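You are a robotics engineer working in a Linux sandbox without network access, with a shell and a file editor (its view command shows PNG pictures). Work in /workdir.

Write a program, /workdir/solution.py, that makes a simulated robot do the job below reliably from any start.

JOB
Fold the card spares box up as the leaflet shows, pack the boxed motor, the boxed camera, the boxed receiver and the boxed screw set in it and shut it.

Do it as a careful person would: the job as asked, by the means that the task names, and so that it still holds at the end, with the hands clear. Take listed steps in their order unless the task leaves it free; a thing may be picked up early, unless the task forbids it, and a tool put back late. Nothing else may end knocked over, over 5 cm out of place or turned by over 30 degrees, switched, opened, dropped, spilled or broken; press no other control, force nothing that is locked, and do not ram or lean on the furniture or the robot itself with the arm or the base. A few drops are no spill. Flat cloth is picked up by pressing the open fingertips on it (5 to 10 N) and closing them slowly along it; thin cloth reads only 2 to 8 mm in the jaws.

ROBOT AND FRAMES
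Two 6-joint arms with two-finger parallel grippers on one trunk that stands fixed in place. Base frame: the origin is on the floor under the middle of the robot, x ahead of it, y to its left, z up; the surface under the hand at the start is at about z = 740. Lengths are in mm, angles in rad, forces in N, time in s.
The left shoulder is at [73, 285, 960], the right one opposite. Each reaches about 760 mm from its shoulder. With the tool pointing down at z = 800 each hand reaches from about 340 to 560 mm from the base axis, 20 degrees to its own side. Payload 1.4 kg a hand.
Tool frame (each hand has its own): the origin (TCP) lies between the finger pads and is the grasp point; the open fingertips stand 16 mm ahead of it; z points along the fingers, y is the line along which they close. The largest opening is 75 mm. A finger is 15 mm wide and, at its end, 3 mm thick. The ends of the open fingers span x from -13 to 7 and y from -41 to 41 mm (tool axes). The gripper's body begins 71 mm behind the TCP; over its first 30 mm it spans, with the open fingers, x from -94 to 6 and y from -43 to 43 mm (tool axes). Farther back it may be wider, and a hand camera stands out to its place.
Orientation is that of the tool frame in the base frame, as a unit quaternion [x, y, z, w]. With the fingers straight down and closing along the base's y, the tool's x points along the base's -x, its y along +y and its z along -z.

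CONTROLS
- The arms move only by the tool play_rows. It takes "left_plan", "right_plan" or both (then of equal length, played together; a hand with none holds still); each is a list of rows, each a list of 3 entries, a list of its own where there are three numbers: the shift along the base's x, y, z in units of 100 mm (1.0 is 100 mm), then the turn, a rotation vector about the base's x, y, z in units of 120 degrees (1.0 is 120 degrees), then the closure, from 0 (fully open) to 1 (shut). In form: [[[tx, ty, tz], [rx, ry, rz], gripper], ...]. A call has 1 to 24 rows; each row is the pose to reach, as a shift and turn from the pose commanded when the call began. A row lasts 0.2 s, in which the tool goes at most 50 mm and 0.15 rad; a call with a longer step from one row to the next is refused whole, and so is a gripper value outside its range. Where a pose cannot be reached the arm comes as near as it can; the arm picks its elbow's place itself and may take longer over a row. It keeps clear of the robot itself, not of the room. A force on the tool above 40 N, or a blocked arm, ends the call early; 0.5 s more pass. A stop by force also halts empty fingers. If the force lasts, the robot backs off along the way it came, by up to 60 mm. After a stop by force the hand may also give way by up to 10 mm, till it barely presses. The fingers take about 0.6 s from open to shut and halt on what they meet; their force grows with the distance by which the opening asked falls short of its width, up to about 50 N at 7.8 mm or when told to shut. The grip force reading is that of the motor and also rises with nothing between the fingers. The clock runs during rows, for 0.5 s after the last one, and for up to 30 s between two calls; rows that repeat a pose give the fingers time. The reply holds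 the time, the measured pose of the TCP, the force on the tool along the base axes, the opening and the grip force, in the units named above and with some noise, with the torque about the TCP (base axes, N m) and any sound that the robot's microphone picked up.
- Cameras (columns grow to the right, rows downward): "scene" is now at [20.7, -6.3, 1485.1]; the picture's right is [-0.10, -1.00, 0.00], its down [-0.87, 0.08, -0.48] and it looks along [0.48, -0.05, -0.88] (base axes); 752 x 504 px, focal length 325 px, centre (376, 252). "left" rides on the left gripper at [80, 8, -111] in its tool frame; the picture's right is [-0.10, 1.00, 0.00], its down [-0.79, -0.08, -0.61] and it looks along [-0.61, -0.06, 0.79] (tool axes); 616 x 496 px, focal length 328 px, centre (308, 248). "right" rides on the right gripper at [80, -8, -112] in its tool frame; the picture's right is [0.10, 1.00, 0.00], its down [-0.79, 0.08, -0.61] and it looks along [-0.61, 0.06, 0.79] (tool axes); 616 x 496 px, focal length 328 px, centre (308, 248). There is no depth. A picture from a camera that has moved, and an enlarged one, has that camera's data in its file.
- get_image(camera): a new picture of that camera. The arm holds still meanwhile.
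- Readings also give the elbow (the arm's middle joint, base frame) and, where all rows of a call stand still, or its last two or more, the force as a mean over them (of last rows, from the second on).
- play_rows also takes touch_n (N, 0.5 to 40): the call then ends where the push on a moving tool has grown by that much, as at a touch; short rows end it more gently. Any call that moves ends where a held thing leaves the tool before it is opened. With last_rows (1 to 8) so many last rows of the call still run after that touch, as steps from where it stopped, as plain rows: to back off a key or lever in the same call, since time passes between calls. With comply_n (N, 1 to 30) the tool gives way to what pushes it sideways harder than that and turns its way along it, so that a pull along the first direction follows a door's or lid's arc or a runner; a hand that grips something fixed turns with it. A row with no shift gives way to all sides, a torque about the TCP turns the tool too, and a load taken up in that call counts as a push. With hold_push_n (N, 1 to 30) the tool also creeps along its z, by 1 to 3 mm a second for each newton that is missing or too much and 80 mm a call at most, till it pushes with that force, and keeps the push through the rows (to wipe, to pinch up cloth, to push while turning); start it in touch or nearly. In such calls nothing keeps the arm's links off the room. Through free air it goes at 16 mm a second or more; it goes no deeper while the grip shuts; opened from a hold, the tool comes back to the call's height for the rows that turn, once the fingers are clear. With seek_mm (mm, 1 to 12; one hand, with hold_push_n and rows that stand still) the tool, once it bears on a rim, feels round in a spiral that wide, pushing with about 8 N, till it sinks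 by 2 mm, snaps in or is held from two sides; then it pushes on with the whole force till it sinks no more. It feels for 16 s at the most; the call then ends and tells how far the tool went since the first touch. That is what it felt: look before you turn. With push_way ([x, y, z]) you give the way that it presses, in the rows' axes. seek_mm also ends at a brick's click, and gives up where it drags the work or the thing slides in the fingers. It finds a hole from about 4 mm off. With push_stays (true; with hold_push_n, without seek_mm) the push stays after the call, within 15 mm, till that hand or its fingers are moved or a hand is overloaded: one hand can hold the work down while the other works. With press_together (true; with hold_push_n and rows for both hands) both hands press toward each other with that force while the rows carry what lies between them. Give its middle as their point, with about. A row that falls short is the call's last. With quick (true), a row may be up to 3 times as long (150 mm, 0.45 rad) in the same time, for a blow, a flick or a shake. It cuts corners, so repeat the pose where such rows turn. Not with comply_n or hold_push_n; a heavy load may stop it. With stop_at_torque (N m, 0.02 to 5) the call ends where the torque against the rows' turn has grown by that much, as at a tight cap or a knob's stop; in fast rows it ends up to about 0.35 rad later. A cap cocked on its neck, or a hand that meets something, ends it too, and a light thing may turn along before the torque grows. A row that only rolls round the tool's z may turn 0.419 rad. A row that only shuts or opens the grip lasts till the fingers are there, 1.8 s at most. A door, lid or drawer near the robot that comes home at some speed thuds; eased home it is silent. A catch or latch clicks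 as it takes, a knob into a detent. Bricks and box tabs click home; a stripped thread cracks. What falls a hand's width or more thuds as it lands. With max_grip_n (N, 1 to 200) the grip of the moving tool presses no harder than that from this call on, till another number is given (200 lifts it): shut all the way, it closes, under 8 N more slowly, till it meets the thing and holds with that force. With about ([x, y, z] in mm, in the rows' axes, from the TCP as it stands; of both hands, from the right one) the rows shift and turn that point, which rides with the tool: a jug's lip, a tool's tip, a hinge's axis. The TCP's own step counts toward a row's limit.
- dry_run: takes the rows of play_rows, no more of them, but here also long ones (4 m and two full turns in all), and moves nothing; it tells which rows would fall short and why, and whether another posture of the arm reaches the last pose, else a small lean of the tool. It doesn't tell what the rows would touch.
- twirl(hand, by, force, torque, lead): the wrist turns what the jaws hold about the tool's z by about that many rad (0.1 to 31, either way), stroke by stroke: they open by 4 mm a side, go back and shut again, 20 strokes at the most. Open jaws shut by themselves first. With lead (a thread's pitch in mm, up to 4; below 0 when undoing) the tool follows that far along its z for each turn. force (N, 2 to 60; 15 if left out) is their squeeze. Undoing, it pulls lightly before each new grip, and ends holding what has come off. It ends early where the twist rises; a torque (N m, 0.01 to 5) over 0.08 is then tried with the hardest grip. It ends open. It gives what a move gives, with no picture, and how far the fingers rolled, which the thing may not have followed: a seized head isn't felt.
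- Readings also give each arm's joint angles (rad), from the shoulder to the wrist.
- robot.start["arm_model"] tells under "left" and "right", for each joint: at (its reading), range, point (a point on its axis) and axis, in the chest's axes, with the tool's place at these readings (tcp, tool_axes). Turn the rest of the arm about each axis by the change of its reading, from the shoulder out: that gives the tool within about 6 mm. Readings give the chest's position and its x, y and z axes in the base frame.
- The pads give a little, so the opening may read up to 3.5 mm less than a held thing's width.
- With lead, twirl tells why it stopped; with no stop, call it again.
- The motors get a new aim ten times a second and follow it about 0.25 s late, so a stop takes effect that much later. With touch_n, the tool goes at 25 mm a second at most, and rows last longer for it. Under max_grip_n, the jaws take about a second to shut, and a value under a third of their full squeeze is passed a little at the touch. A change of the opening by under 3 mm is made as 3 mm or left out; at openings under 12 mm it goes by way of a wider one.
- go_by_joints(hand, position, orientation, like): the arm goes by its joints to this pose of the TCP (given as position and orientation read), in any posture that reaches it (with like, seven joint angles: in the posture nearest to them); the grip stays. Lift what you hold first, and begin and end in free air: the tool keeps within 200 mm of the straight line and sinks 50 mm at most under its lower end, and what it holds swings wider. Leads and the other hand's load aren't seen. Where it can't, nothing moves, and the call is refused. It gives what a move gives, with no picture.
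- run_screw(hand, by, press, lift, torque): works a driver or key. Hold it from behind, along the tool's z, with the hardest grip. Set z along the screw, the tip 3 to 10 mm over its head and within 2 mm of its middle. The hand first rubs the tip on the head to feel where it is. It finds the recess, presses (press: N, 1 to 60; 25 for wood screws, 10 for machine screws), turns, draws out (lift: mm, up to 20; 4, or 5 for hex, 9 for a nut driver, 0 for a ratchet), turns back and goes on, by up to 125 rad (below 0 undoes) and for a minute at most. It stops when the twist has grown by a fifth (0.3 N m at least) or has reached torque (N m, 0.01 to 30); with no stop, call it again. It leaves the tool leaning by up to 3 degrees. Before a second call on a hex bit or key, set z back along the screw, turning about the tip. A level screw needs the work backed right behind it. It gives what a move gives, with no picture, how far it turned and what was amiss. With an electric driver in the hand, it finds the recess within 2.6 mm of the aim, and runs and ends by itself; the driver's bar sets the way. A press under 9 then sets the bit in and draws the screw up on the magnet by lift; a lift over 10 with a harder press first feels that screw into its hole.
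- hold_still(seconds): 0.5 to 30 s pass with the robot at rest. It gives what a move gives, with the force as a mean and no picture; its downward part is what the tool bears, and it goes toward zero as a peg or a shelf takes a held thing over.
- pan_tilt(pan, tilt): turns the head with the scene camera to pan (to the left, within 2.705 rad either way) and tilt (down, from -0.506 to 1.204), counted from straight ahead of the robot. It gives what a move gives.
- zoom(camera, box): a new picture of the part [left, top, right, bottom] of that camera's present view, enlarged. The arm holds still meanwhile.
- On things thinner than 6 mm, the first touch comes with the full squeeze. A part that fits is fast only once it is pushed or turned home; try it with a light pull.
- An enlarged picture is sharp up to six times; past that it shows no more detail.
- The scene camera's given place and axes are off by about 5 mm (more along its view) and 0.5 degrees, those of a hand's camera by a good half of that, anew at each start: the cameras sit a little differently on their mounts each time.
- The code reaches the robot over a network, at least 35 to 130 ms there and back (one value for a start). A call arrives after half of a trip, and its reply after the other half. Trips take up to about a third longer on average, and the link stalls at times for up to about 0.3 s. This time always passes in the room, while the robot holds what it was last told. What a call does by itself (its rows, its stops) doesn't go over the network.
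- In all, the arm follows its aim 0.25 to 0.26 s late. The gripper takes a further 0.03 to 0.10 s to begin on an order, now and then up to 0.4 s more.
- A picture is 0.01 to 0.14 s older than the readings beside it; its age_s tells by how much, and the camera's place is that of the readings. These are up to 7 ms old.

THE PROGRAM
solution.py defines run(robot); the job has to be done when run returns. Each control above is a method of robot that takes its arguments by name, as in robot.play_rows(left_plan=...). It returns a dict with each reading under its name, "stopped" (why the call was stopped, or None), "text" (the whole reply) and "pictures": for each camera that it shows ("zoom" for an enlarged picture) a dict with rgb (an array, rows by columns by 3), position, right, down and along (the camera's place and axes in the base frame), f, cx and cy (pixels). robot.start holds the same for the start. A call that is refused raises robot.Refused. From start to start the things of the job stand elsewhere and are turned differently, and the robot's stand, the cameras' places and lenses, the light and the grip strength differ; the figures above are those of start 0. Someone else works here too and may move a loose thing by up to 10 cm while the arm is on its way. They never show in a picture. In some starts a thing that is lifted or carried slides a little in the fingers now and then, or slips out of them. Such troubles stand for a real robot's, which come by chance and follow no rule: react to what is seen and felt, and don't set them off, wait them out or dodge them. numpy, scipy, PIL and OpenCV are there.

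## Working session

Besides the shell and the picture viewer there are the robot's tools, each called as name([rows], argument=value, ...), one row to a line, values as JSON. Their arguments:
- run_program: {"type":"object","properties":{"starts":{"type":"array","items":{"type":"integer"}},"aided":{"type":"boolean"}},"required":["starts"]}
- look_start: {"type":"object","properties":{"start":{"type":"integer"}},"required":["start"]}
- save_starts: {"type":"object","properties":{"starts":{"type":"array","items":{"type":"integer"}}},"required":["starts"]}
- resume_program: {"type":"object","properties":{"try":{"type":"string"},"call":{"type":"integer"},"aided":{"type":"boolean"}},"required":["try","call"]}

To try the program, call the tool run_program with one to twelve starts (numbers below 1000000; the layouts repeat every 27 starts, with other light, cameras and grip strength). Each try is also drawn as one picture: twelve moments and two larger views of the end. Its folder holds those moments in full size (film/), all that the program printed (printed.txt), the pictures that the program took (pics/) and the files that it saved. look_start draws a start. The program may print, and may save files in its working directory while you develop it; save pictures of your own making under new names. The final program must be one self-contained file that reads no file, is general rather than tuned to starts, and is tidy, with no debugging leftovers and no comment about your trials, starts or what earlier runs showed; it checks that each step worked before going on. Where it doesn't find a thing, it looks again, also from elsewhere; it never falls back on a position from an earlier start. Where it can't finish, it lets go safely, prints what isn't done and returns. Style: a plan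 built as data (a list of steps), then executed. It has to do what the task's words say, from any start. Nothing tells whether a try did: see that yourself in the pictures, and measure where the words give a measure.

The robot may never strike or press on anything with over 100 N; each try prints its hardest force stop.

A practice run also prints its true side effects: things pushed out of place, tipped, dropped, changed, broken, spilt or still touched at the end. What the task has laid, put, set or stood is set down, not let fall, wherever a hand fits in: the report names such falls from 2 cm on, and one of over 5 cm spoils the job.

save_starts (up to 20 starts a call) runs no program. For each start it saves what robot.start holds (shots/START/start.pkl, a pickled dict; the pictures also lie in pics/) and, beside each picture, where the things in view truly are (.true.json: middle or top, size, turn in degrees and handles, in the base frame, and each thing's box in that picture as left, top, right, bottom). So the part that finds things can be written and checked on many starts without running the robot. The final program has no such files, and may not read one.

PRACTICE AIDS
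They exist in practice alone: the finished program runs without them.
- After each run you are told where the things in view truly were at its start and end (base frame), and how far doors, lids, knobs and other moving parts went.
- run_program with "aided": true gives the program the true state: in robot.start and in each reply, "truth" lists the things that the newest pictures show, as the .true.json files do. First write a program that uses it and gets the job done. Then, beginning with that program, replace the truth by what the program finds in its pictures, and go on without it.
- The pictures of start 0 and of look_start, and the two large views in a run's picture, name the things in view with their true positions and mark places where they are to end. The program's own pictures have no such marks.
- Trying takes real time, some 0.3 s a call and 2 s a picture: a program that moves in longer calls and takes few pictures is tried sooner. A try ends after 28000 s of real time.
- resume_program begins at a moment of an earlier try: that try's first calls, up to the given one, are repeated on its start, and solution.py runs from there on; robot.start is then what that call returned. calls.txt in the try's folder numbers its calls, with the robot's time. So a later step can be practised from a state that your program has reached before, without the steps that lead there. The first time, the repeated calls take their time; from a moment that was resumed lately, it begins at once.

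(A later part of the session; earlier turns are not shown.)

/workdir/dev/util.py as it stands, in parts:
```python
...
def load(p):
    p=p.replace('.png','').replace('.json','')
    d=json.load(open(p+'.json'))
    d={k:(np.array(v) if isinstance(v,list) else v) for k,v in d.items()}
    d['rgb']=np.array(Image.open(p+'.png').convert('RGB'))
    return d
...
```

```bash
cd /workdir; cat src/10_math.py src/20_arm.py
```

```text
import cv2
import numpy as np
from scipy.ndimage import map_coordinates
from scipy.optimize import least_squares
from scipy.spatial.transform import Rotation

# ---------------------------------------------------------------- geometry

X, Y, Z = np.eye(3)
rad, deg = np.radians, np.degrees
TABLE = 740.0


class Failed(Exception):
    """A step could not be done."""


def vec(*values):
    return np.array(values, float)


def norm(v):
    return float(np.linalg.norm(v))


def unit(v):
    return np.asarray(v, float) / norm(v)


def expm(v):
    return cv2.Rodrigues(np.asarray(v, float))[0]


def logm(R):
    return Rotation.from_matrix(R).as_rotvec()


def rx(a):
    return expm(X * a)


def ry(a):
    return expm(Y * a)


def rz(a):
    return expm(Z * a)


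def frame(z, x):
    """Tool orientation with the fingers along z and the camera side toward x."""
    z = unit(z)
    x = unit(np.asarray(x, float) - z * np.dot(x, z))
    return np.column_stack([x, np.cross(z, x), z])


DOWN = frame(-Z, -X)


# ---------------------------------------------------------------- arms

HANDS = ("left", "right")
SIDE = {"left": 1.0, "right": -1.0}
OTHER = {"left": "right", "right": "left"}
JOINT_LOW = vec(-2.583, -1.536, 0.42, -1.536, 0.035, -2.059)
JOINT_HIGH = vec(3.019, 2.059, 3.054, 1.536, 3.107, 2.059)
TOOL_AT_ZERO = np.array([[0.0, 0, 1], [0, 1, 0], [-1, 0, 0]])
WRIST_TO_TCP = vec(44, 0, 166.3)
TCP_TO_TIP = vec(0, 0, 16)
FULL_OPENING = 75.0


def chain(hand, q):
    """TCP position and orientation, and each joint's point and axis."""
    s = -SIDE[hand]
    base = vec(60, 300 * SIDE[hand], 960)
    R0 = rz(s * q[0])
    R1 = R0 @ ry(q[1])
    R2 = R1 @ ry(q[2] - np.pi / 2)
    R3 = R2 @ ry(q[3])
    R4 = R3 @ rz(-s * (q[4] - np.pi / 2))
    R = R4 @ rx(s * q[5]) @ TOOL_AT_ZERO
    shoulder = base + 20 * R0[:, 0]
    elbow = shoulder + 264 * R1[:, 2]
    forearm = elbow + R2 @ vec(245, 0, 60)
    wrist = forearm + 74 * R3[:, 0]
    points = np.array([base, shoulder, elbow, forearm, wrist, wrist])
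    axes = np.array([s * Z, R0[:, 1], R0[:, 1], R0[:, 1], -s * R3[:, 2], s * R4[:, 0]])
    return wrist + R @ WRIST_TO_TCP, R, points, axes


def inverse(hand, p, R):
    """Joint angles for a TCP pose; beyond reach the elbow comes out straight."""
    s = -SIDE[hand]
    w = p - R @ WRIST_TO_TCP - vec(60, 300 * SIDE[hand], 960)
    yaw = np.arctan2(w[1], w[0])
    M = rz(-yaw) @ R @ TOOL_AT_ZERO.T
    pitch, swing = np.arctan2(-M[2, 0], M[0, 0]), np.arcsin(np.clip(M[1, 0], -1, 1))
    M = rz(-swing) @ ry(-pitch) @ M
    out, up = np.hypot(w[0], w[1]) - 20 - 74 * np.cos(pitch), w[2] + 74 * np.sin(pitch)
    a, b, d = 264.0, np.hypot(245, 60), np.hypot(out, up)
    q1 = np.arctan2(out, up) - np.arccos(np.clip((a * a + d * d - b * b) / (2 * a * d), -1, 1))
    q2 = np.pi - np.arccos(np.clip((a * a + b * b - d * d) / (2 * a * b), -1, 1)) + np.arctan2(60, 245)
    return vec(s * yaw, q1, q2, pitch - q1 - q2 + np.pi / 2, np.pi / 2 - s * swing,
               s * np.arctan2(M[2, 1], M[1, 1]))


def slack(q):
    """How far the nearest joint is from its end, in rad."""
    return float(np.minimum(q - JOINT_LOW, JOINT_HIGH - q).min())


class Arm:
    """One arm: where its fingertips truly are, and how its joints trail their aim.

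    error holds joint offsets (6), base turn (3) and shift (3), camera turn (3)
    and shift (3), and the wrist's droop under its own weight.
    """

    ERROR_MEAN = np.r_[np.zeros(18), rad(0.55)]
    ERROR_SPREAD = np.r_[rad([0.2, 0.5, 0.6, 5, 3, 3]), rad([0.7, 0.7, 1.0]), 25, 15, 6,
                         rad([0.3] * 3), 2.5, 2.5, 3, rad(0.15)]

    def __init__(self, hand, start):
        self.hand = hand
        self.base = vec(60, 300 * SIDE[hand], 900)
        self.error = self.ERROR_MEAN.copy()
        self.read(start)
        p, R = chain(hand, self.q)[:2]
        self.aim = (p, R)
        self.goal = self.q.copy()
        self.opening = float(start[hand + "_width"])
        self.way = np.zeros(6)
        self.band = rad([0.35, 1.6, 0.85, 0.9, 0.9, 0.9])
        self.bias = np.zeros(6)
        lens = Camera.of(start["pictures"][hand])
        self.mount = (R.T @ (lens.p - p), R.T @ lens.R)

    def read(self, reply):
        q = np.delete(np.array(reply[self.hand + "_joint angles"], float), 2)
        p, _, points, axes = chain(self.hand, q)
        jacobian = np.cross(axes, p - points).T
        miss = np.array(reply[self.hand + "_position"]) - p
        self.q = q + jacobian.T @ np.linalg.solve(jacobian @ jacobian.T + 1e4 * np.eye(3), miss)
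        self.width = float(reply[self.hand + "_width"])
        self.force = np.array(reply[self.hand + "_force"], float)

    def offsets(self, q, error):
        _, R, points, axes = chain(self.hand, q)
        hand_mass = points[4] + 59 * R[:, 2]
        link_mass = (points[3] + points[4]) / 2
        droop = np.zeros(6)
        droop[3] = np.cross(hand_mass - points[3] + 0.45 * (link_mass - points[3]), -Z) @ axes[3]
        droop[4] = np.cross(hand_mass - points[4], -Z) @ axes[4]
        return error[:6] + error[18] * 0.00981 * droop

    def pose(self, q=None, error=None):
        """True pose of the point midway between the fingertips."""
        q = self.q if q is None else q
        error = self.error if error is None else error
        p, R = chain(self.hand, q + self.offsets(q, error))[:2]
        lean = expm(error[6:9])
        return self.base + lean @ (p + R @ TCP_TO_TIP - self.base) + error[9:12], lean @ R

    def joints(self, tip, R):
        """Joint readings at which the fingertips truly have this pose."""
        lean = expm(self.error[6:9]).T
        p = self.base + lean @ (tip - R @ TCP_TO_TIP - self.error[9:12] - self.base)
        q = inverse(self.hand, p, lean @ R)
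        return q - self.offsets(q, self.error)

    def lens(self, q=None, error=None):
        """True pose of the hand camera."""
        error = self.error if error is None else error
        tip, R = self.pose(q, error)
        return tip + R @ (self.mount[0] + error[15:18] - TCP_TO_TIP), R @ expm(error[12:15]) @ self.mount[1]

    def lead(self, q):
        """The aim that draws the joints to q against their friction."""
        step = q - self.goal
        self.way = np.clip(self.way + step / rad(0.12), -1, 1)
        self.goal = q
        aim = np.clip(q + self.way * self.band + self.bias, JOINT_LOW - 0.05 * np.eye(6)[2] + 0.02, JOINT_HIGH - 0.02)
        return chain(self.hand, aim)[:2]

    def learn(self):
        """After a move through free air, adapt to what each joint fell short by."""
        short = np.clip(self.goal - self.q, -rad(1), rad(1)) * (np.abs(self.way) > 0.99)
        self.band = np.clip(self.band + 0.2 * short * self.way, rad(0.1), rad(2.5))
        self.bias += 0.15 * short


class Rig:
    """Both arms and the cameras, in true coordinates."""

    def __init__(self, robot):
        self.robot = robot
        self.arm = {hand: Arm(hand, robot.start) for hand in HANDS}
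        self.scene = Camera.of(robot.start["pictures"]["scene"])
        self.heard = []

    def note(self, reply):
        for arm in self.arm.values():
            arm.read(reply)
        return reply

    def send(self, rows, **options):
        """Play rows of (joint angles, opening) for one or both hands; False if stopped."""
        aims = {hand: [(*self.arm[hand].lead(q), opening) for q, opening in rows[hand]] for hand in rows}
        last = {hand: (*self.arm[hand].aim, self.arm[hand].opening) for hand in rows}
        aims = subdivide(last, aims, 49.0, 0.148)
        for first in range(0, len(next(iter(aims.values()))), 24):
            plans = {}
            for hand in rows:
                arm, part = self.arm[hand], aims[hand][first:first + 24]
                plans[hand + "_plan"] = [
                    [((p - arm.aim[0]) / 100).tolist(), (logm(R @ arm.aim[1].T) / rad(120)).tolist(),
                     float(np.clip(1 - opening / FULL_OPENING, 0, 1))] for p, R, opening in part]
                arm.aim, arm.opening = part[-1][:2], part[-1][2]
            reply = self.note(self.robot.play_rows(**plans, **options))
            if reply["stopped"]:
                for hand in rows:
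                    arm = self.arm[hand]
                    arm.aim, arm.goal, arm.way = chain(hand, arm.q)[:2], arm.q.copy(), np.zeros(6)
                return False
        return True

    def goal(self, hand):
        arm = self.arm[hand]
        return (*arm.pose(arm.goal), arm.opening)

    def move(self, paths, speed=150.0, rest=0, **options):
        """Lead the fingertips through (point, orientation, opening); None keeps the value before."""
        dense = subdivide({hand: self.goal(hand) for hand in paths}, paths, speed * 0.2, min(0.11, speed / 500))
        rows = {hand: [(self.arm[hand].joints(p, R), opening) for p, R, opening in dense[hand]] for hand in paths}
        return self.send({hand: r + r[-1:] * rest for hand, r in rows.items()}, **options)

    def travel(self, goals, speed=200.0):
        """Go straight to poses in free air, turning each wrist the way its joints allow."""
        paths = {}
        for hand, (p, R, opening) in goals.items():
            arm = self.arm[hand]
            p0, q0, q1 = self.goal(hand)[0], arm.goal, arm.joints(p, R)
            paths[hand] = [(p0 + t * (p - p0), arm.pose(q0 + t * (q1 - q0))[1], opening)
                           for t in (0.2, 0.4, 0.6, 0.8, 0.94, 0.985, 1)]
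        done = self.move(paths, speed)
        if done:
            for hand in goals:
                self.arm[hand].learn()
        return done

    def settle(self, hands, within=1.2, tries=4):
        """Nudge the joints that came to rest off their goal."""
        for _ in range(tries):
            off = [h for h in hands if norm(self.arm[h].pose()[0] - self.goal(h)[0]) > within]
            if not off:
                break
            for hand in off:
                arm = self.arm[hand]
                short = arm.goal - arm.q
                matters = np.abs(short) > rad([0.07, 0.07, 0.08, 0.13, 0.15, 0.4])
                same = matters & (short * arm.way > 0) & (np.abs(arm.way) > 0.99)
                arm.band = arm.band + same * np.minimum(np.abs(short), rad(0.6)) * 0.45
                arm.bias = arm.bias + same * np.clip(short, -rad(0.6), rad(0.6)) * 0.45
                arm.way = np.where(matters, np.sign(short), arm.way)
            self.send({h: [(self.arm[h].goal, self.arm[h].opening)] for h in off})

    def look(self, hand):
        """A picture of a hand camera, with that camera's true pose."""
        picture = self.robot.get_image(camera=hand)["pictures"][hand]
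        return Camera.of(picture).placed(*self.arm[hand].lens())

    def overview(self, points):
        """An enlarged picture of the scene camera that holds these points."""
        height, width = self.scene.rgb.shape[:2]
        pixels = self.scene.project(np.asarray(points, float))
        size = vec(width, height)
        half = size * min(0.5, max(np.max(np.ptp(pixels, axis=0) / size) / 2, 1 / 12))
        middle = np.clip((pixels.min(0) + pixels.max(0)) / 2, half, size - half)
        box = [int(round(v)) for v in np.r_[middle - half, middle + half]]
        picture = self.robot.zoom(camera="scene", box=box)["pictures"]["zoom"]
        return Camera.of(picture).placed(self.scene.p, self.scene.R)


def subdivide(start, paths, shift, turn):
    """Fill in equally long lists of poses so that no step exceeds shift and turn."""
    dense = {hand: [] for hand in paths}
    for poses in zip(*paths.values()):
        end = {hand: tuple(old if new is None else new for new, old in zip(pose, start[hand]))
               for hand, pose in zip(paths, poses)}
        steps = {hand: (end[hand][0] - start[hand][0], logm(end[hand][1] @ start[hand][1].T)) for hand in paths}
        count = max(1, *(int(np.ceil(max(norm(d) / shift, norm(w) / turn))) for d, w in steps.values()))
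        for hand, (d, w) in steps.items():
            p, R, opening = start[hand]
            dense[hand] += [(p + t * d, expm(t * w) @ R, opening + t * (end[hand][2] - opening))
                            for t in np.arange(1, count + 1) / count]
        start = end
    return dense
```

```bash
cd /workdir; cat src/30_vision.py src/40_calib.py
```

```text
# ---------------------------------------------------------------- seeing the flat blank
# Box coordinates: u from the front wall toward the lid, v to the left, w up from the table.

CARD = 2.7
HALF_OUTLINE = [
    (303, 76.3), (265.5, 87.6), (265.5, 93.2), (259, 93.2), (245, 129.8), (169.3, 129.8), (152, 120.8),
    (139, 111), (130, 100), (128, 93.2), (122.7, 93.2), (122.7, 97.2), (73.3, 97.2), (73.3, 100.2),
    (126.2, 100.2), (126.2, 130.3), (106.5, 140.3), (73.3, 140.3), (73.3, 142.1), (-73.3, 142.1),
    (-73.3, 140.3), (-112.5, 140.3), (-132.7, 130.3), (-132.7, 100.2), (-73.3, 100.2), (-73.3, 98.3),
    (-123, 98.3), (-123, 94.4), (-172.4, 91.4), (-172.4, 71), (-175.4, 69.5), (-175.4, 37.5), (-172.4, 36)]
OUTLINE = np.array(HALF_OUTLINE + [(u, -v) for u, v in HALF_OUTLINE[::-1]])


class Camera:
    """A picture with the pinhole that took it; the columns of R are right, down and along."""

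    def __init__(self, rgb, p, R, f, centre):
        self.rgb, self.p, self.R, self.f, self.centre = rgb, p, R, f, centre

    @classmethod
    def of(cls, picture):
        axes = np.column_stack([picture["right"], picture["down"], picture["along"]])
        return cls(np.asarray(picture["rgb"]), np.array(picture["position"], float), expm(logm(axes)),
                   float(picture["f"]), vec(picture["cx"], picture["cy"]))

    def placed(self, p, R):
        return Camera(self.rgb, p, R, self.f, self.centre)

    def nudged(self, x):
        return self.placed(self.p + x[3:], expm(x[:3]) @ self.R)

    def project(self, points):
        local = (points - self.p) @ self.R
        return self.centre + self.f * local[..., :2] / np.maximum(local[..., 2:], 1.0)

    def plan_view(self, image, corner, size, scale, z):
        """The image as seen from above on the level z; rows run along x, columns along y."""
        x, y = np.meshgrid(*(c + np.arange(0, s, scale) for c, s in zip(corner, size)), indexing="ij")
        pixels = self.project(np.stack([x, y, np.full(x.shape, z)], -1)).astype(np.float32) - 0.5
        return cv2.remap(image, pixels[..., 0], pixels[..., 1], cv2.INTER_LINEAR, borderMode=cv2.BORDER_REPLICATE)

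    def blocked(self):
        """Where the picture shows the black hands, with a margin."""
        value = cv2.blur(self.rgb.max(2), (3, 3))
        dark = (value < 0.36 * np.percentile(value, 97)).astype(np.uint8)
        return cv2.dilate(cv2.morphologyEx(dark, cv2.MORPH_OPEN, np.ones((7, 7))), np.ones((9, 9)))


def sample(image, pixels, order=1, outside=0.0):
    return map_coordinates(image, [pixels[..., 1] - 0.5, pixels[..., 0] - 0.5], order=order, cval=outside)


def outline_points(middle, angle):
    """Points along the flat blank's rim, their outward normals, and which of them face a slit."""
    points, normals = [], []
    for a, b in zip(OUTLINE, np.roll(OUTLINE, -1, 0)):
        length = norm(b - a)
        along = (b - a) / length
        for t in np.linspace(1.5, length - 1.5, int(length / 3) if length > 8 else 0):
            points.append([*(a + t * along), CARD])
            normals.append([along[1], -along[0], 0])
    points, normals = np.array(points), np.array(normals)
    slit = (np.abs(np.abs(points[:, 1]) - 99) < 2.5) & (np.abs(normals[:, 1]) > 0.99)
    return points @ rz(angle).T + vec(*middle, TABLE), normals @ rz(angle).T, slit


def image_normals(camera, points, tangents, outward):
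    pixels = camera.project(points)
    t = camera.project(points + tangents) - pixels
    n = np.stack([t[:, 1], -t[:, 0]], 1) / np.maximum(np.linalg.norm(t, axis=1), 1e-9)[:, None]
    return pixels, n * np.sign(np.sum(n * (camera.project(points + outward) - pixels), 1))[:, None]


def find_edges(image, blocked, pixels, normals, reach, least):
    """Offset along each normal to the steepest fall in brightness, and whether there is one."""
    steps = np.arange(-reach, reach + 0.1, 0.5)
    spots = pixels[:, None] + normals[:, None] * steps[None, :, None]
    fall = -np.gradient(sample(image, spots), axis=1) * (1 - sample(blocked, spots, 0, 1))
    fall[:, [0, -1]] = 0
    row, best = np.arange(len(pixels)), np.clip(fall.argmax(1), 1, len(steps) - 2)
    a, b, c = fall[row, best - 1], fall[row, best], fall[row, best + 1]
    offset = steps[best] + 0.25 * np.clip((a - c) / (a - 2 * b + c - 1e-9), -2, 2)
    return offset, (b > least) & (a > 0) & (c > 0)


def robust_step(jacobian, offsets, prior, wide, narrow):
    """Least squares that gives outliers less and less say; also the information matrix."""
    x = np.zeros(jacobian.shape[1])
    for scale in np.geomspace(wide, narrow, 8):
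        weight = (1 + ((offsets - jacobian @ x) / scale) ** 2) ** -1.5
        information = jacobian.T @ (jacobian * weight[:, None]) + prior
        x = np.linalg.solve(information, jacobian.T @ (weight * offsets))
    return x, information


def log_blue(camera, blur):
    return cv2.GaussianBlur(np.log(camera.rgb[..., 2].astype(np.float32) + 15), (0, 0), blur)


def search_blank(camera):
    """Rough middle and heading of the flat blank in a picture of the scene camera."""
    scale, corner, half = 3.0, vec(-120, -560), 112
    view = camera.plan_view(log_blue(camera, 1.0), corner, (1110, 1350), scale, TABLE + CARD)
    view = np.clip(view, np.percentile(view, 99) - 0.75, None)
    best = (-np.inf, None, None)
    for angle in rad(np.arange(-60, 61, 2.5)):
        inside = np.zeros((2 * half + 1, 2 * half + 1), np.float32)
        polygon = OUTLINE @ rz(angle)[:2, :2].T / scale + half
        cv2.fillPoly(inside, [np.round(polygon[:, ::-1]).astype(np.int32)], 1)
        template = inside - cv2.GaussianBlur(inside, (0, 0), 4)
        _, score, _, (col, row) = cv2.minMaxLoc(cv2.matchTemplate(view, template, cv2.TM_CCORR))
        if score > best[0]:
            best = (score, corner + scale * vec(row + half, col + half), angle)
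    return best[1:]


def search_camera(camera, pivot, middle, angle):
    """Rough pose of a hand camera that may be turned by some degrees about the fingertips."""
    points, normals, slit = outline_points(middle, angle)
    points, normals = points[~slit][::3], normals[~slit][::3]
    image, blocked = log_blue(camera, 1.5), camera.blocked()
    random = np.random.default_rng(0)
    mean, spread = np.zeros(6), np.diag(np.r_[rad([4.5, 4.5, 3]), 8, 8, 6] ** 2)

    def candidate(x):
        return camera.placed(pivot + expm(x[:3]) @ (camera.p - pivot) + x[3:], expm(x[:3]) @ camera.R)

    for gap in (14, 10, 7, 5, 3.5):
        pairs = np.array([points - gap * normals, points + gap * normals])
        tried = random.multivariate_normal(mean, spread, 1200)
        pixels = np.array([candidate(x).project(pairs) for x in tried])
        value, seen = sample(image, pixels, 0), sample(blocked, pixels, 0, 1).max(1) == 0
        score = np.sum(seen * (np.clip(value[:, 0] - value[:, 1], 0, 0.35) - 0.1), 1)
        elite = tried[np.argsort(-score)[:40]]
        mean, spread = elite.mean(0), 1.5 * np.cov(elite.T)
    return candidate(mean)


def fit_camera(camera, middle, angle, reaches=(14, 9, 6, 4, 3, 3)):
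    """Camera pose that lays the blank's rim on its edges, its covariance and the count of hits."""
    points, normals, slit = outline_points(middle, angle)
    tangents, blocked = np.cross(Z, normals), camera.blocked()
    coarse = log_blue(camera, 2.0)
    fine = cv2.GaussianBlur(camera.rgb[..., 2].astype(np.float32), (0, 0), 0.7)
    probes = np.diag([1e-4] * 3 + [1e-2] * 3)
    for reach in reaches:
        pixels, n = image_normals(camera, points, tangents, normals)
        if reach > 6:
            offsets, found = find_edges(coarse, blocked, pixels, n, reach, 0.015)
            found &= ~slit
        else:
            offsets, found = find_edges(fine, blocked, pixels, n, reach, 4.0)
        jacobian = np.stack([np.sum((camera.nudged(d).project(points) - pixels) * n, 1) / d.sum() for d in probes], 1)
        x, information = robust_step(jacobian[found], offsets[found], np.diag([1.0] * 3 + [1e-3] * 3),
                                     reach / 2, max(reach / 15, 0.4))
        camera = camera.nudged(x)
    hits = int(np.sum(np.abs(offsets - jacobian @ x)[found] < 0.6))
    return camera, np.linalg.inv(information), hits


# ---------------------------------------------------------------- finding the blank, calibrating the arms

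# Wrist pitch, swing and roll (degrees) of the views from which a hand looks at the blank.
CALIBRATION_VIEWS = [(85, 0, 0), (75, 25, 60), (55, -15, 100), (95, -25, 45), (60, 0, 0), (95, 25, -45),
                     (55, 15, -100), (75, -25, -60), (90, 0, -90), (70, 20, 0), (90, 0, 90), (70, -20, 0)]


def rest_pose(hand):
    return vec(270, 345 * SIDE[hand], 990), DOWN, 0.0


def park(rig, hands=HANDS):
    rig.travel({hand: rest_pose(hand) for hand in hands})


def blank_corners(middle, angle, margin=25):
    grown = OUTLINE + margin * np.sign(OUTLINE)
    return np.c_[grown, np.zeros(len(grown))] @ rz(angle).T + vec(*middle, TABLE)


def find_blank(rig):
    """Middle and heading of the flat blank; levels the scene camera on it."""
    wide = rig.overview([(x, y, TABLE) for x in (120, 820) for y in (-250, 500)])
    middle, angle = search_blank(wide)
    close = rig.overview(blank_corners(middle, angle))
    fitted, _, hits = fit_camera(close, middle, angle)
    if hits < 250:
        return None
    rig.scene = rig.scene.placed(fitted.p, fitted.R)
    return middle, angle


def viewpoint(arm, target, pitch, swing, roll):
    """A pose with these wrist angles from which the hand camera sees target, or None."""
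    toward = unit((target - arm.base) * vec(1, 1, 0))
    R = rz(np.arctan2(toward[1], toward[0])) @ ry(rad(pitch)) @ rz(rad(swing)) @ rx(rad(roll)) @ TOOL_AT_ZERO
    sight = R @ arm.mount[1] @ unit([0, -0.22, 1])
    offset = R @ (arm.mount[0] - TCP_TO_TIP)
    if sight[2] > -0.35:
        return None
    tip = target - sight * (105 + offset[2]) / -sight[2] - offset
    for retreat in range(0, 200, 15):
        if slack(arm.joints(tip - retreat * toward, R)) > 0.15:
            return tip - retreat * toward, R, 0.0
    return None


def fit_arm(arm, views):
    """Adapt the arm's errors to views of (joint readings, camera pose, covariance); their misfits."""
    whiteners = []
    for q, p, _, covariance in views:
        _, _, points, axes = chain(arm.hand, q)
        play = np.c_[axes, np.cross(axes, p - points)].T * rad([0.1, 0.04, 0.05, 0.1, 0.1, 0.1])
        floor = np.diag(np.r_[rad([0.05] * 3), 0.2, 0.2, 0.2] ** 2)
        whiteners.append(np.linalg.inv(np.linalg.cholesky(covariance + play @ play.T + floor)))

    def misfits(x):
        rows = []
        for (q, p, R, _), whitener in zip(views, whiteners):
            lens_p, lens_R = arm.lens(q, arm.ERROR_MEAN + x * arm.ERROR_SPREAD)
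            rows.append(whitener @ np.r_[logm(lens_R @ R.T), lens_p - p])
        return np.array(rows)

    x = (arm.error - arm.ERROR_MEAN) / arm.ERROR_SPREAD
    x = least_squares(lambda x: np.r_[misfits(x).ravel(), x], x, loss="soft_l1", f_scale=2.0, max_nfev=15).x
    arm.error = arm.ERROR_MEAN + x * arm.ERROR_SPREAD
    return np.sqrt(np.mean(misfits(x) ** 2, 1))


def calibrate(rig, hand, middle, angle):
    """Look at the flat blank from several sides to learn where the fingertips truly are."""
    arm, views = rig.arm[hand], []
    target = vec(*middle, TABLE) + rz(angle) @ vec(10, 0, 0)
    for angles in CALIBRATION_VIEWS:
        pose = viewpoint(arm, target, *angles)
        if pose is None:
            continue
        rig.travel({hand: pose})
        camera = rig.look(hand)
        if len(views) < 2:
            camera = search_camera(camera, arm.pose()[0], middle, angle)
        camera, covariance, hits = fit_camera(camera, middle, angle)
        dbg("view", hand, angles, hits, "lag", arm.pose()[0] - pose[0], deg(arm.q - arm.goal))
        if hits > 110 and np.sqrt(covariance.diagonal()[3:].max()) < 3:
            views.append((arm.q, camera.p, camera.R, covariance))
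            misfit = fit_arm(arm, views)
            if len(views) >= 8:
                break
    park(rig, [hand])
    if len(views) < 5 or np.median(misfit) > 2.5:
        raise Failed("the %s hand's camera could not be set against the blank" % hand)
    dbg(hand, "misfit", misfit, "err", deg(arm.error[:9]), arm.error[9:12], arm.error[15:18], "band", deg(arm.band), deg(arm.bias))
```

```bash
cd /workdir; cat dev/dbg.py dev/x.py dev/e3.py dev/e4.py dev/b.sh dev/o dev/m.py
```

```text
# ---- dev only
import pickle, base64, zlib, time, traceback
np.set_printoptions(suppress=True, precision=1, linewidth=200)
_OUT = []
def dbg(*a):
    _OUT.append(' '.join('%.2f' % x if isinstance(x, float) else str(x) for x in a))
class Spy:
    """wraps robot: logs calls, keeps truth"""
    def __init__(s, robot, n0=0):
        s._r = robot; s.start = robot.start; s.Refused = robot.Refused; s.n = n0; s.log = []; s.T = {}; s.cams = []; s.states = {}
        s._truth(robot.start)
    def _truth(s, r):
        t = r.get('truth') or []
        for a in (t['things'] if isinstance(t, dict) else t): s.T[a['name'].replace('card spares box ', '')] = dict(a, n=s.n)
    def __getattr__(s, name):
        f = getattr(s._r, name)
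        def call(**kw):
            r = f(**kw); s.n += 1; s._truth(r)
            extra = [l for l in r['text'].split('\n') if l and not l.startswith(('t:', 'left_', 'right_', 'chest', 'head', 'left joints', 'right joints'))]
            if extra and name not in ('get_image', 'zoom'): dbg('  #', s.n, ' | '.join(extra)[:260])
            s.log.append(dict({k: v for k, v in r.items() if k not in ('pictures', 'text')}, n=s.n, name=name))
            return r
        return call
    def show(s, tag=''):
        b = s.T.get('card spares box')
        if not b: return
        ab = {'inner wall': 'in', 'wall top': 'top', 'front wall': 'F', 'back wall': 'B', 'left side': 'L', 'right side': 'R', 'lid': 'lid'}
        dbg(s.n, tag, '| box', '%d,%d,%d %d %d' % (*b['centre'], b['yaw'], b['tilt']), '' if b['n'] == s.n else '(old)', ' '.join('%s=%.0f' % (ab.get(k) or ''.join(w[0] for w in k.split()), t['now']) for k, t in sorted(s.T.items()) if 'now' in t and t['n'] == s.n and abs(t['now']) > .5))
def _wrap(name):
    f = getattr(Rig, name)
    def g(self, *a, **k):
        c = f(self, *a, **k)
        SPY.cams.append(dict(n=SPY.n, p=c.p, R=c.R, f=c.f, centre=c.centre, T=dict(SPY.T), kind=a[0] if name == 'look' else 'scene', q={h: self.arm[h].q for h in HANDS}, width={h: self.arm[h].width for h in HANDS}, error={h: self.arm[h].error for h in HANDS}, goal={h: self.arm[h].goal for h in HANDS}, force={h: self.arm[h].force for h in HANDS}))
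        return c
    setattr(Rig, name, g)
_wrap('look'); _wrap('overview')
def mark(rig, tag, **extra):
    SPY.states[tag] = dict(n=SPY.n, arms={h: pickle.loads(pickle.dumps(rig.arm[h].__dict__)) for h in HANDS}, scene=(rig.scene.p, rig.scene.R, rig.scene.f, rig.scene.centre), extra=pickle.loads(pickle.dumps(extra)))
    dbg('MARK', tag, 'call', SPY.n)
def begin(robot):
    global SPY
    if STATE is None:
        SPY = Spy(robot); return Rig(SPY), None
    st = pickle.loads(zlib.decompress(base64.b64decode(STATE)))
    SPY = Spy(robot, st['n']); rig = Rig.__new__(Rig); rig.robot = SPY; rig.heard = []; rig.arm = {}
    for h in HANDS:
        rig.arm[h] = Arm.__new__(Arm); rig.arm[h].__dict__.update(st['arms'][h])
    rig.scene = Camera(np.zeros((504, 752, 3), np.uint8), *st['scene'])
    return rig, st['extra']
def run(robot):
    rig, st = begin(robot)
    try: experiment(rig, st)
    except Exception: dbg(traceback.format_exc()); print('EXC')
    pickle.dump(dict(log=SPY.log, cams=SPY.cams, states=SPY.states), open('log.pkl', 'wb'))
    open('out.txt', 'w').write('\n'.join(_OUT) + '\n')
class Ex:
    def __init__(s, rig, st):
        s.rig = rig; s.hands = HANDS; s.middle = st['middle'].copy(); s.angle = st['angle']
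    @property
    def B(s): return rz(s.angle)
    def P(s, u, v, w): return vec(*s.middle, TABLE) + s.B @ vec(u, v, w)
    def loc(s, h, off=(0, 0, 0)):
        p, R = s.rig.arm[h].pose(); return s.B.T @ (p + R @ np.array(off, float) - s.P(0, 0, 0))
    def snap(s, tag, track=False, u=(-170, 170), off=(0, 0, 0), offr=(0, 0, 0)):
        c = s.rig.overview([s.P(a, v, w) for a in u for v in (-150, 150) for w in (0, 40)])
        if track:
            blocked = c.blocked(); fine = cv2.GaussianBlur(c.rgb[..., 2].astype(np.float32), (0, 0), 0.9)
            for reach in (20, 12, 6, 3):
                pts, nr, slit = outline_points(s.middle, s.angle)
                px, n = image_normals(c, pts, np.cross(Z, nr), nr); o, f = find_edges(fine, blocked, px, n, reach, 4.)
                if reach > 6: f &= ~slit
                J = np.stack([np.sum((c.project(pts + d) - px) * n, 1) for d in (X, Y, np.cross(Z, pts - s.P(0, 0, 0)) / 100)], 1)
                x, _ = robust_step(J[f], o[f], np.eye(3) * .01, reach / 2, .5); s.middle = s.middle + x[:2]; s.angle += x[2] / 100
        SPY.show(tag); _OUT[-1] += ' '.join(' %s %s %s' % (h[0].upper(), s.loc(h, o), s.B.T @ s.rig.arm[h].force) for h, o in (('left', off), ('right', offr)) if h in s.hands)
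        return c
    def now(s, name): return SPY.T[name]['now']
def experiment(rig, st):
    park(rig)
    middle, angle = find_blank(rig)
    dbg('blank', middle, float(deg(angle))); SPY.show()
    for h in HANDS: calibrate(rig, h, middle, angle)
    mark(rig, 'cal', middle=middle, angle=angle)
    rng = np.random.default_rng(1)
    for h in HANDS:
        a = rig.arm[h]
        for i in range(4):
            p = vec(*middle, 800) + vec(rng.uniform(-80, 0), SIDE[h] * rng.uniform(40, 140), 0); R = rx(-SIDE[h] * .4) @ DOWN
            rig.travel({h: (p, R, 0.)}); e = [a.pose()[0] - p]
            for k in range(4): rig.settle([h], .5, 1); e.append(a.pose()[0] - p)
            dbg(h, *e)
        park(rig, [h])
def experiment(rig, st):
    e = Ex(rig, st); P = e.P; e.hands = ['left']
    Rr = e.B @ frame(vec(0, .3, -1), -X)
    rig.travel({'right': (P(-30, -50, 30), Rr, 0.), 'left': (P(-100, 120, 60), e.B @ frame(-Z, Y), 0.)})
    rig.move({'right': [(P(-30, -50, -20), Rr, 0.)]}, 40); e.snap('held', True)
    def F(d, w, tilt=0, o=0):
        R = e.B @ ry(-rad(tilt)) @ frame(-Z, Y)
        return (P(-73.3 - d, 118, w) - R @ vec(0, 3, 0), R, o)
    def arc(a, r, tilt=0, o=0): return F(r * np.cos(rad(a)), r * np.sin(rad(a)), tilt, o)
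    off = vec(0, 3, 0)
    rig.travel({'left': F(66, 25)})
    rig.move({'left': [F(66, 0), F(40, 0)]}, 25); e.snap('push', off=off)
    for d, w in ((40, 12), (40, 20), (38, 26), (32, 33), (22, 36)):
        rig.move({'left': [F(d, w)]}, 30); e.snap('lift', off=off)
    if e.now('left front ear') < 30: return
    for a in (60, 75, 90, 115, 135, 150):
        rig.move({'left': [arc(b, 40, 10 + max(0, b - 90) / 4) for b in np.linspace(55, a, 6)]}, 40); e.snap('at %d' % a, off=off)
        rig.move({'left': [arc(b, 40, 10) for b in np.linspace(a, 55, 6)] + [F(68, 15, 10)]}, 40); e.snap('released')
        if a == 90: rig.robot.hold_still(seconds=20); e.snap('20 s')
        rig.move({'left': [F(60, 6, 10)]}, 40)
    rig.robot.hold_still(seconds=30); e.snap('30 s')
#!/bin/bash
# b.sh EXP.py [RUN TAG]
cd /workdir
{ cat src/*.py dev/dbg.py
if [ -n "$2" ]; then python3 -c "
import pickle,zlib,base64,glob,sys
r=sorted(glob.glob('runs/$2*'))[-1]
s=pickle.load(open(r+'/log.pkl','rb'))['states']['$3']
print('STATE = %r'%base64.b64encode(zlib.compress(pickle.dumps(s))).decode()); print('resume',r[5:],s['n'],file=sys.stderr)"
else echo "STATE = None"; fi
cat $1; } > solution.py
python3 -c "import solution"
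#!/bin/bash
cd /workdir/runs; n=${1:-$(ls | sort -n | tail -1 | cut -d_ -f1)}; for d in $n*; do echo "== $d"; cat $d/out.txt; done
#!/usr/bin/env python3
"""montage: m.py RUN cols width names..."""
import sys, glob
from PIL import Image, ImageDraw
run=sorted(glob.glob('/workdir/runs/%s*'%('' if sys.argv[1]=='last' else sys.argv[1])),key=lambda p:int(p.split('/')[-1].split('_')[0]))[-1]
cols=int(sys.argv[2]); w=int(sys.argv[3]); fs=[]
for n in sys.argv[4:] or ['*']:
    if n.startswith('f'): fs+=sorted(glob.glob(run+'/film/%s*.png'%n[1:]))
    elif '-' in n and n[0].isdigit():
        a,b=map(int,n.split('-')); fs+=[f for f in sorted(glob.glob(run+'/pics/*.png')) if a<=int(f.split('/')[-1].split('_')[0])<=b]
    elif n.isdigit(): fs+=sorted(glob.glob(run+'/pics/%03d_*.png'%int(n)))
    elif n.startswith('/'): fs+=sorted(glob.glob(run+n))
    else: fs+=[f for f in sorted(glob.glob(run+'/pics/*%s*.png'%n)) if '/000_' not in f]
ims=[Image.open(f).convert('RGB') for f in fs]
h=int(w*min(i.height/i.width for i in ims))
W=Image.new('RGB',(w*cols,h*((len(ims)+cols-1)//cols)))
for k,(f,i) in enumerate(zip(fs,ims)):
    s=min(w/i.width,h/i.height); i=i.resize((int(i.width*s),int(i.height*s)),Image.LANCZOS)
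    d=ImageDraw.Draw(i); t=f.split('/')[-1][:-4]; d.rectangle([0,0,6*len(t)+4,12],fill='black'); d.text((2,0),t,fill='yellow')
    W.paste(i,((k%cols)*w,(k//cols)*h))
W.save('/workdir/pics/m.png'); print(run,len(ims),W.size)
```

View /workdir/start0/pics/000_scene.png

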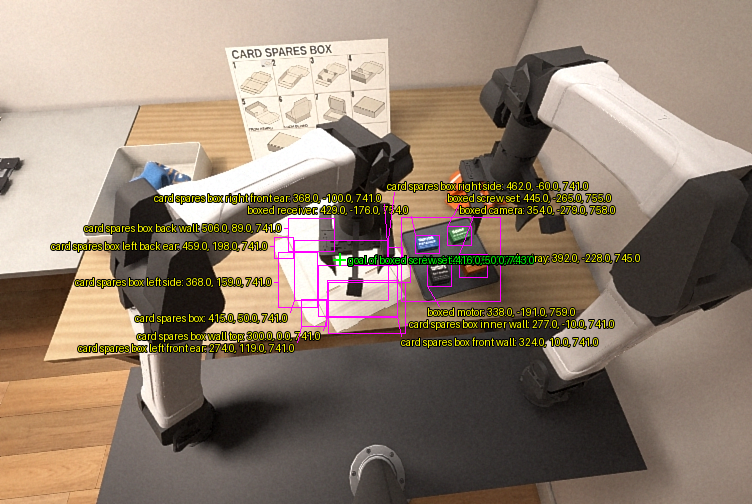

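```bash
cd /workdir; ls runs runs/012* runs/012*/pics pics start0/pics shots/1 shots/1/pics; dev/o 012; cat shots/1/pics/000_scene.true.json | python3 -c "
import json,sys
d=json.load(sys.stdin)
print(type(d))
for a in (d['things'] if isinstance(d,dict) else d): print(a)
if isinstance(d,dict): print({k:v for k,v in d.items() if k!='things'})"
```

```text
pics:
all_scene.png
leaf.png
m.png
rect.png

runs:
003_start0
004_start0
005_start1
005_start14
005_start25
006_start1
007_start1
008_start1
009_start1
010_start1
011_start1
012_start1

runs/012_start1:
calls.txt
film
film.png
log.pkl
out.txt
pics
printed.txt
solution.py

runs/012_start1/pics:
052_zoom.json
052_zoom.png
056_zoom.json
056_zoom.png
058_zoom.json
058_zoom.png
060_zoom.json
060_zoom.png
062_zoom.json
062_zoom.png
064_zoom.json
064_zoom.png
067_zoom.json
067_zoom.png

shots/1:
pics
start.pkl

shots/1/pics:
000_left.json
000_left.png
000_left.true.json
000_right.json
000_right.png
000_right.true.json
000_scene.json
000_scene.png
000_scene.true.json

start0/pics:
000_left.json
000_left.png
000_right.json
000_right.png
000_scene.json
000_scene.png
== 012_start1
40 held | box 364,94,741 -83 0   L [-101.7  118.5   57.5] [-0.3 -0.4  1.1]
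43 push | box 364,94,741 -83 0   L [-132.9  118.5    0.2] [-6.2 -0.4  5. ]
45 lift | box 365,95,741 -84 0  lfe=10 L [-127.9  120.3   10.5] [-2.9  0.8 -2.7]
47 lift | box 365,95,741 -84 0   L [-116.2  113.2   20.4] [-0.1 -0.3 -1.7]
49 lift | box 365,95,741 -84 0   L [-113.5  112.3   25.6] [-0.5 -1.2 -2.7]
51 lift | box 365,95,741 -84 0   L [-106.7  111.6   33.4] [-0.8 -0.1 -1.7]
53 lift | box 365,95,741 -84 0   L [-97.7 112.7  35.2] [-3.1  1.3  0.4]
<class 'dict'>
{'name': 'card spares box', 'centre': [364.0, 94.0, 741.0], 'size': [193.0, 153.0, 3.0], 'yaw': -83.0, 'tilt': 0, 'foot_top_z': [740.0, 743.0], 'box': [320, 229, 393, 280]}
{'name': 'boxed motor', 'centre': [292.0, -143.0, 759.0], 'size': [44.0, 44.0, 30.0], 'yaw': -96.0, 'tilt': 0, 'foot_top_z': [744.0, 774.0], 'box': [433, 276, 455, 299]}
{'name': 'card spares box inside', 'top': [366.0, 94.0, 743.0], 'size': [166.0, 116.0], 'yaw': -83.0}
{'name': 'boxed camera', 'centre': [289.0, -233.0, 758.0], 'size': [52.0, 38.0, 28.0], 'yaw': -88.0, 'tilt': 0, 'foot_top_z': [744.0, 772.0], 'box': [467, 284, 491, 304]}
{'name': 'boxed receiver', 'centre': [384.0, -148.0, 754.0], 'size': [54.0, 34.0, 20.0], 'yaw': -96.0, 'tilt': 0, 'foot_top_z': [744.0, 764.0], 'box': [435, 248, 458, 266]}
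{'name': 'boxed screw set', 'centre': [381.0, -238.0, 755.0], 'size': [48.0, 34.0, 22.0], 'yaw': -88.0, 'tilt': 0, 'foot_top_z': [744.0, 766.0], 'box': [470, 254, 490, 271]}
{'name': 'card spares box right front ear', 'centre': [277.0, -36.0, 741.0], 'handles': [[255.0, -35.0, 741.0]], 'moves': 'turns', 'axis': [-0.12, 0.99, 0.0], 'pivot': [306.0, -34.0, 741.0], 'now': -0.0, 'shut_open': [90.0, 0.0], 'box': [394, 279, 409, 301]}
{'name': 'card spares box front wall', 'centre': [266.0, 82.0, 741.0], 'moves': 'turns', 'axis': [-0.12, 0.99, 0.0], 'pivot': [288.0, 85.0, 741.0], 'now': -0.0, 'shut_open': [90.0, 0.0], 'box': [318, 278, 394, 297]}
{'name': 'card spares box wall top', 'centre': [240.0, 79.0, 741.0], 'moves': 'turns', 'axis': [-0.12, 0.99, 0.0], 'pivot': [243.0, 79.0, 741.0], 'now': -0.0, 'shut_open': [90.0, 0.0], 'box': [320, 294, 392, 299]}
{'name': 'card spares box inner wall', 'centre': [215.0, 76.0, 741.0], 'handles': [[201.0, 74.0, 741.0]], 'moves': 'turns', 'axis': [-0.12, 0.99, 0.0], 'pivot': [237.0, 79.0, 741.0], 'now': 0.0, 'shut_open': [90.0, 0.0], 'box': [319, 297, 392, 317]}
{'name': 'card spares box right side', 'centre': [378.0, -24.0, 741.0], 'moves': 'turns', 'axis': [-0.99, -0.12, 0.0], 'pivot': [376.0, -2.0, 741.0], 'now': 0.0, 'shut_open': [90.0, 0.0], 'box': [393, 232, 410, 280]}
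{'name': 'card spares box left front ear', 'centre': [249.0, 200.0, 741.0], 'handles': [[228.0, 188.0, 741.0]], 'moves': 'turns', 'axis': [-0.12, 0.99, 0.0], 'pivot': [277.0, 204.0, 741.0], 'now': -0.0, 'shut_open': [90.0, 0.0], 'box': [303, 277, 320, 298]}
{'name': 'order tray', 'centre': [337.0, -191.0, 745.0], 'size': [200.0, 200.0, 10.0], 'yaw': -92.0, 'tilt': 0, 'foot_top_z': [740.0, 750.0], 'box': [420, 238, 499, 319]}
{'name': 'card spares box left side', 'centre': [350.0, 212.0, 741.0], 'moves': 'turns', 'axis': [0.99, 0.12, 0.0], 'pivot': [353.0, 190.0, 741.0], 'now': 0.0, 'shut_open': [90.0, 0.0], 'box': [304, 229, 326, 277]}
{'name': 'card spares box right back ear', 'centre': [476.0, -12.0, 741.0], 'handles': [[495.0, -6.0, 741.0]], 'moves': 'turns', 'axis': [0.12, -0.99, 0.0], 'pivot': [451.0, -16.0, 741.0], 'now': 0.0, 'shut_open': [90.0, 0.0]}
{'name': 'card spares box back wall', 'centre': [463.0, 106.0, 741.0], 'moves': 'turns', 'axis': [0.12, -0.99, 0.0], 'pivot': [440.0, 103.0, 741.0], 'now': -0.0, 'shut_open': [90.0, 0.0], 'box': [326, 215, 352, 229]}
{'time_s': 0.0}
```

View /workdir/pics/leaf.png

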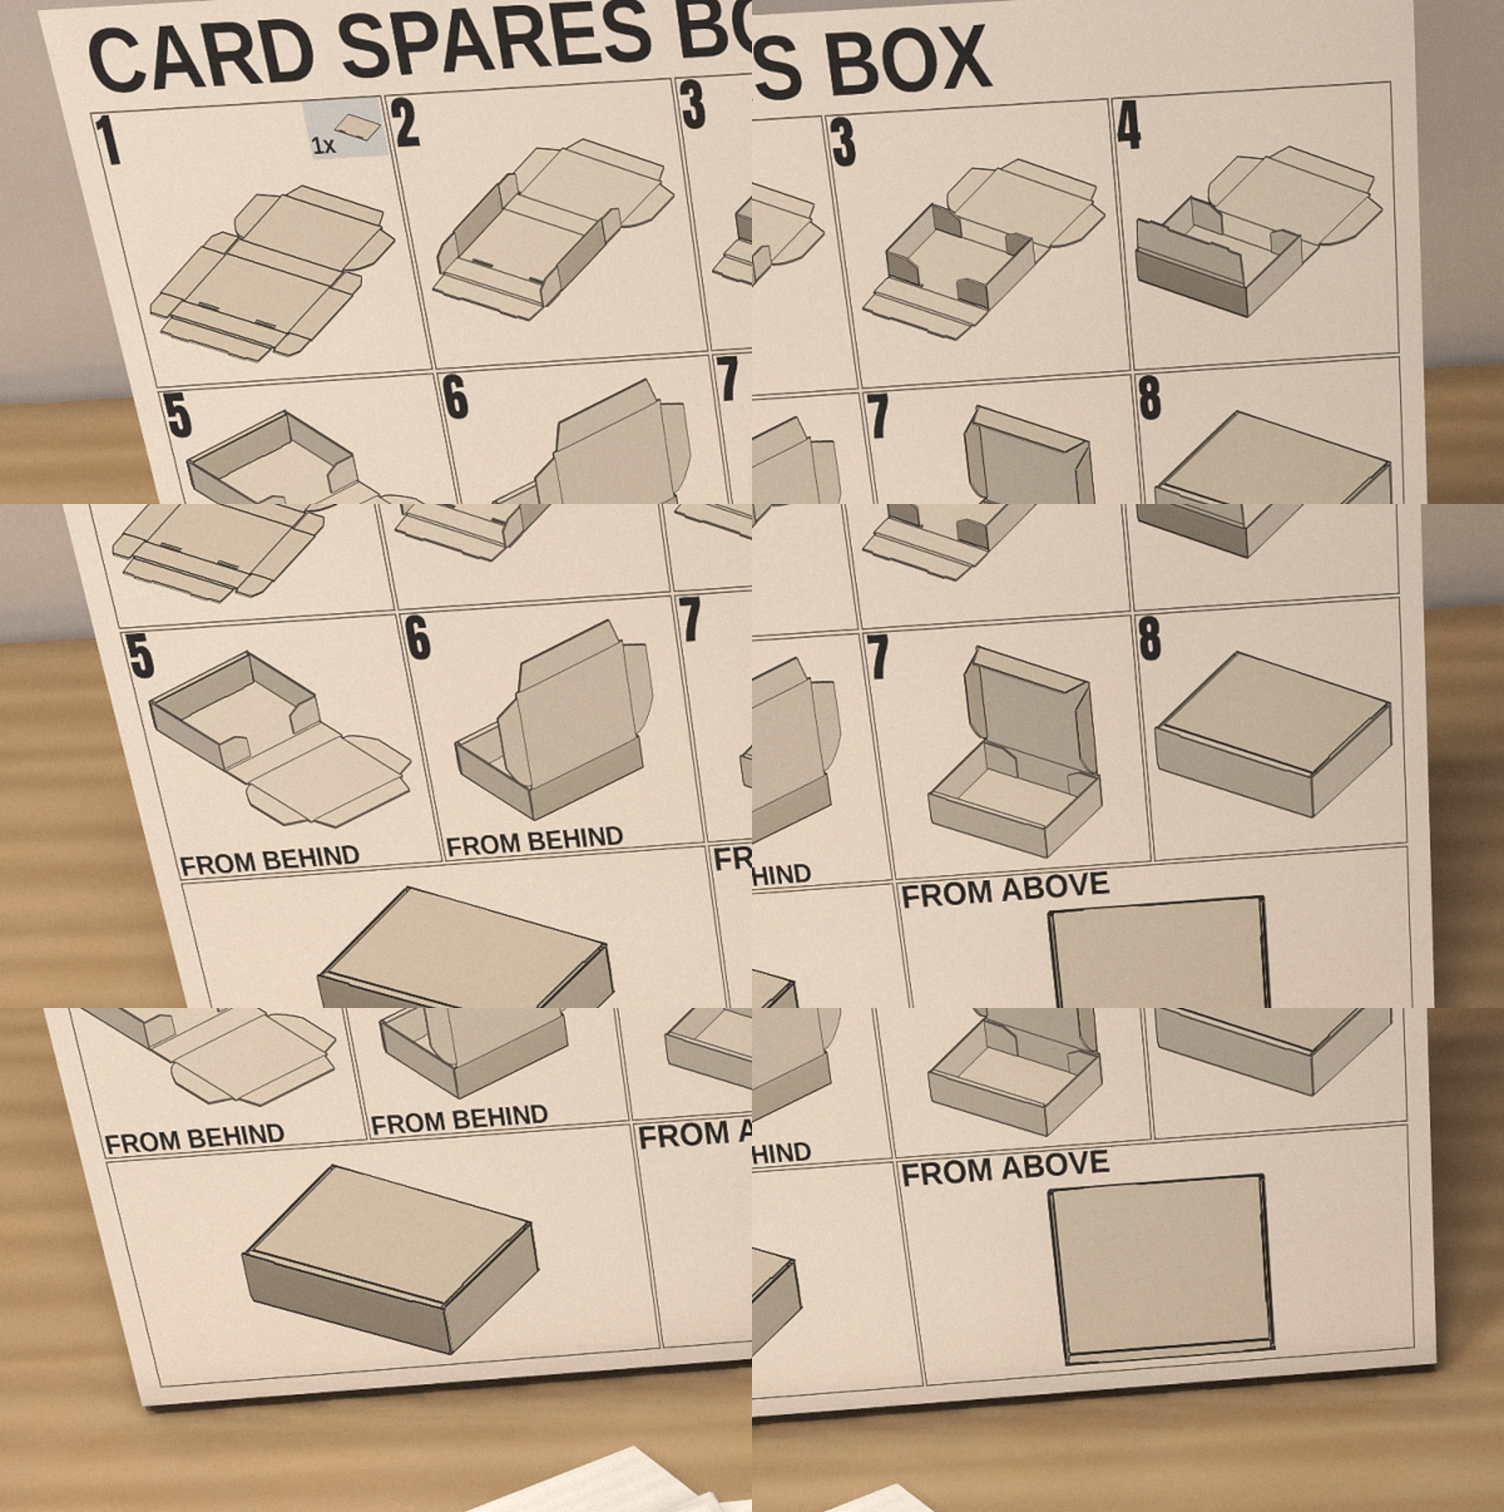

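```bash
cd /workdir; python3 dev/m.py 012 2 700 56 58 60 62
```

```text
/workdir/runs/012_start1 4 (1400, 938)
```

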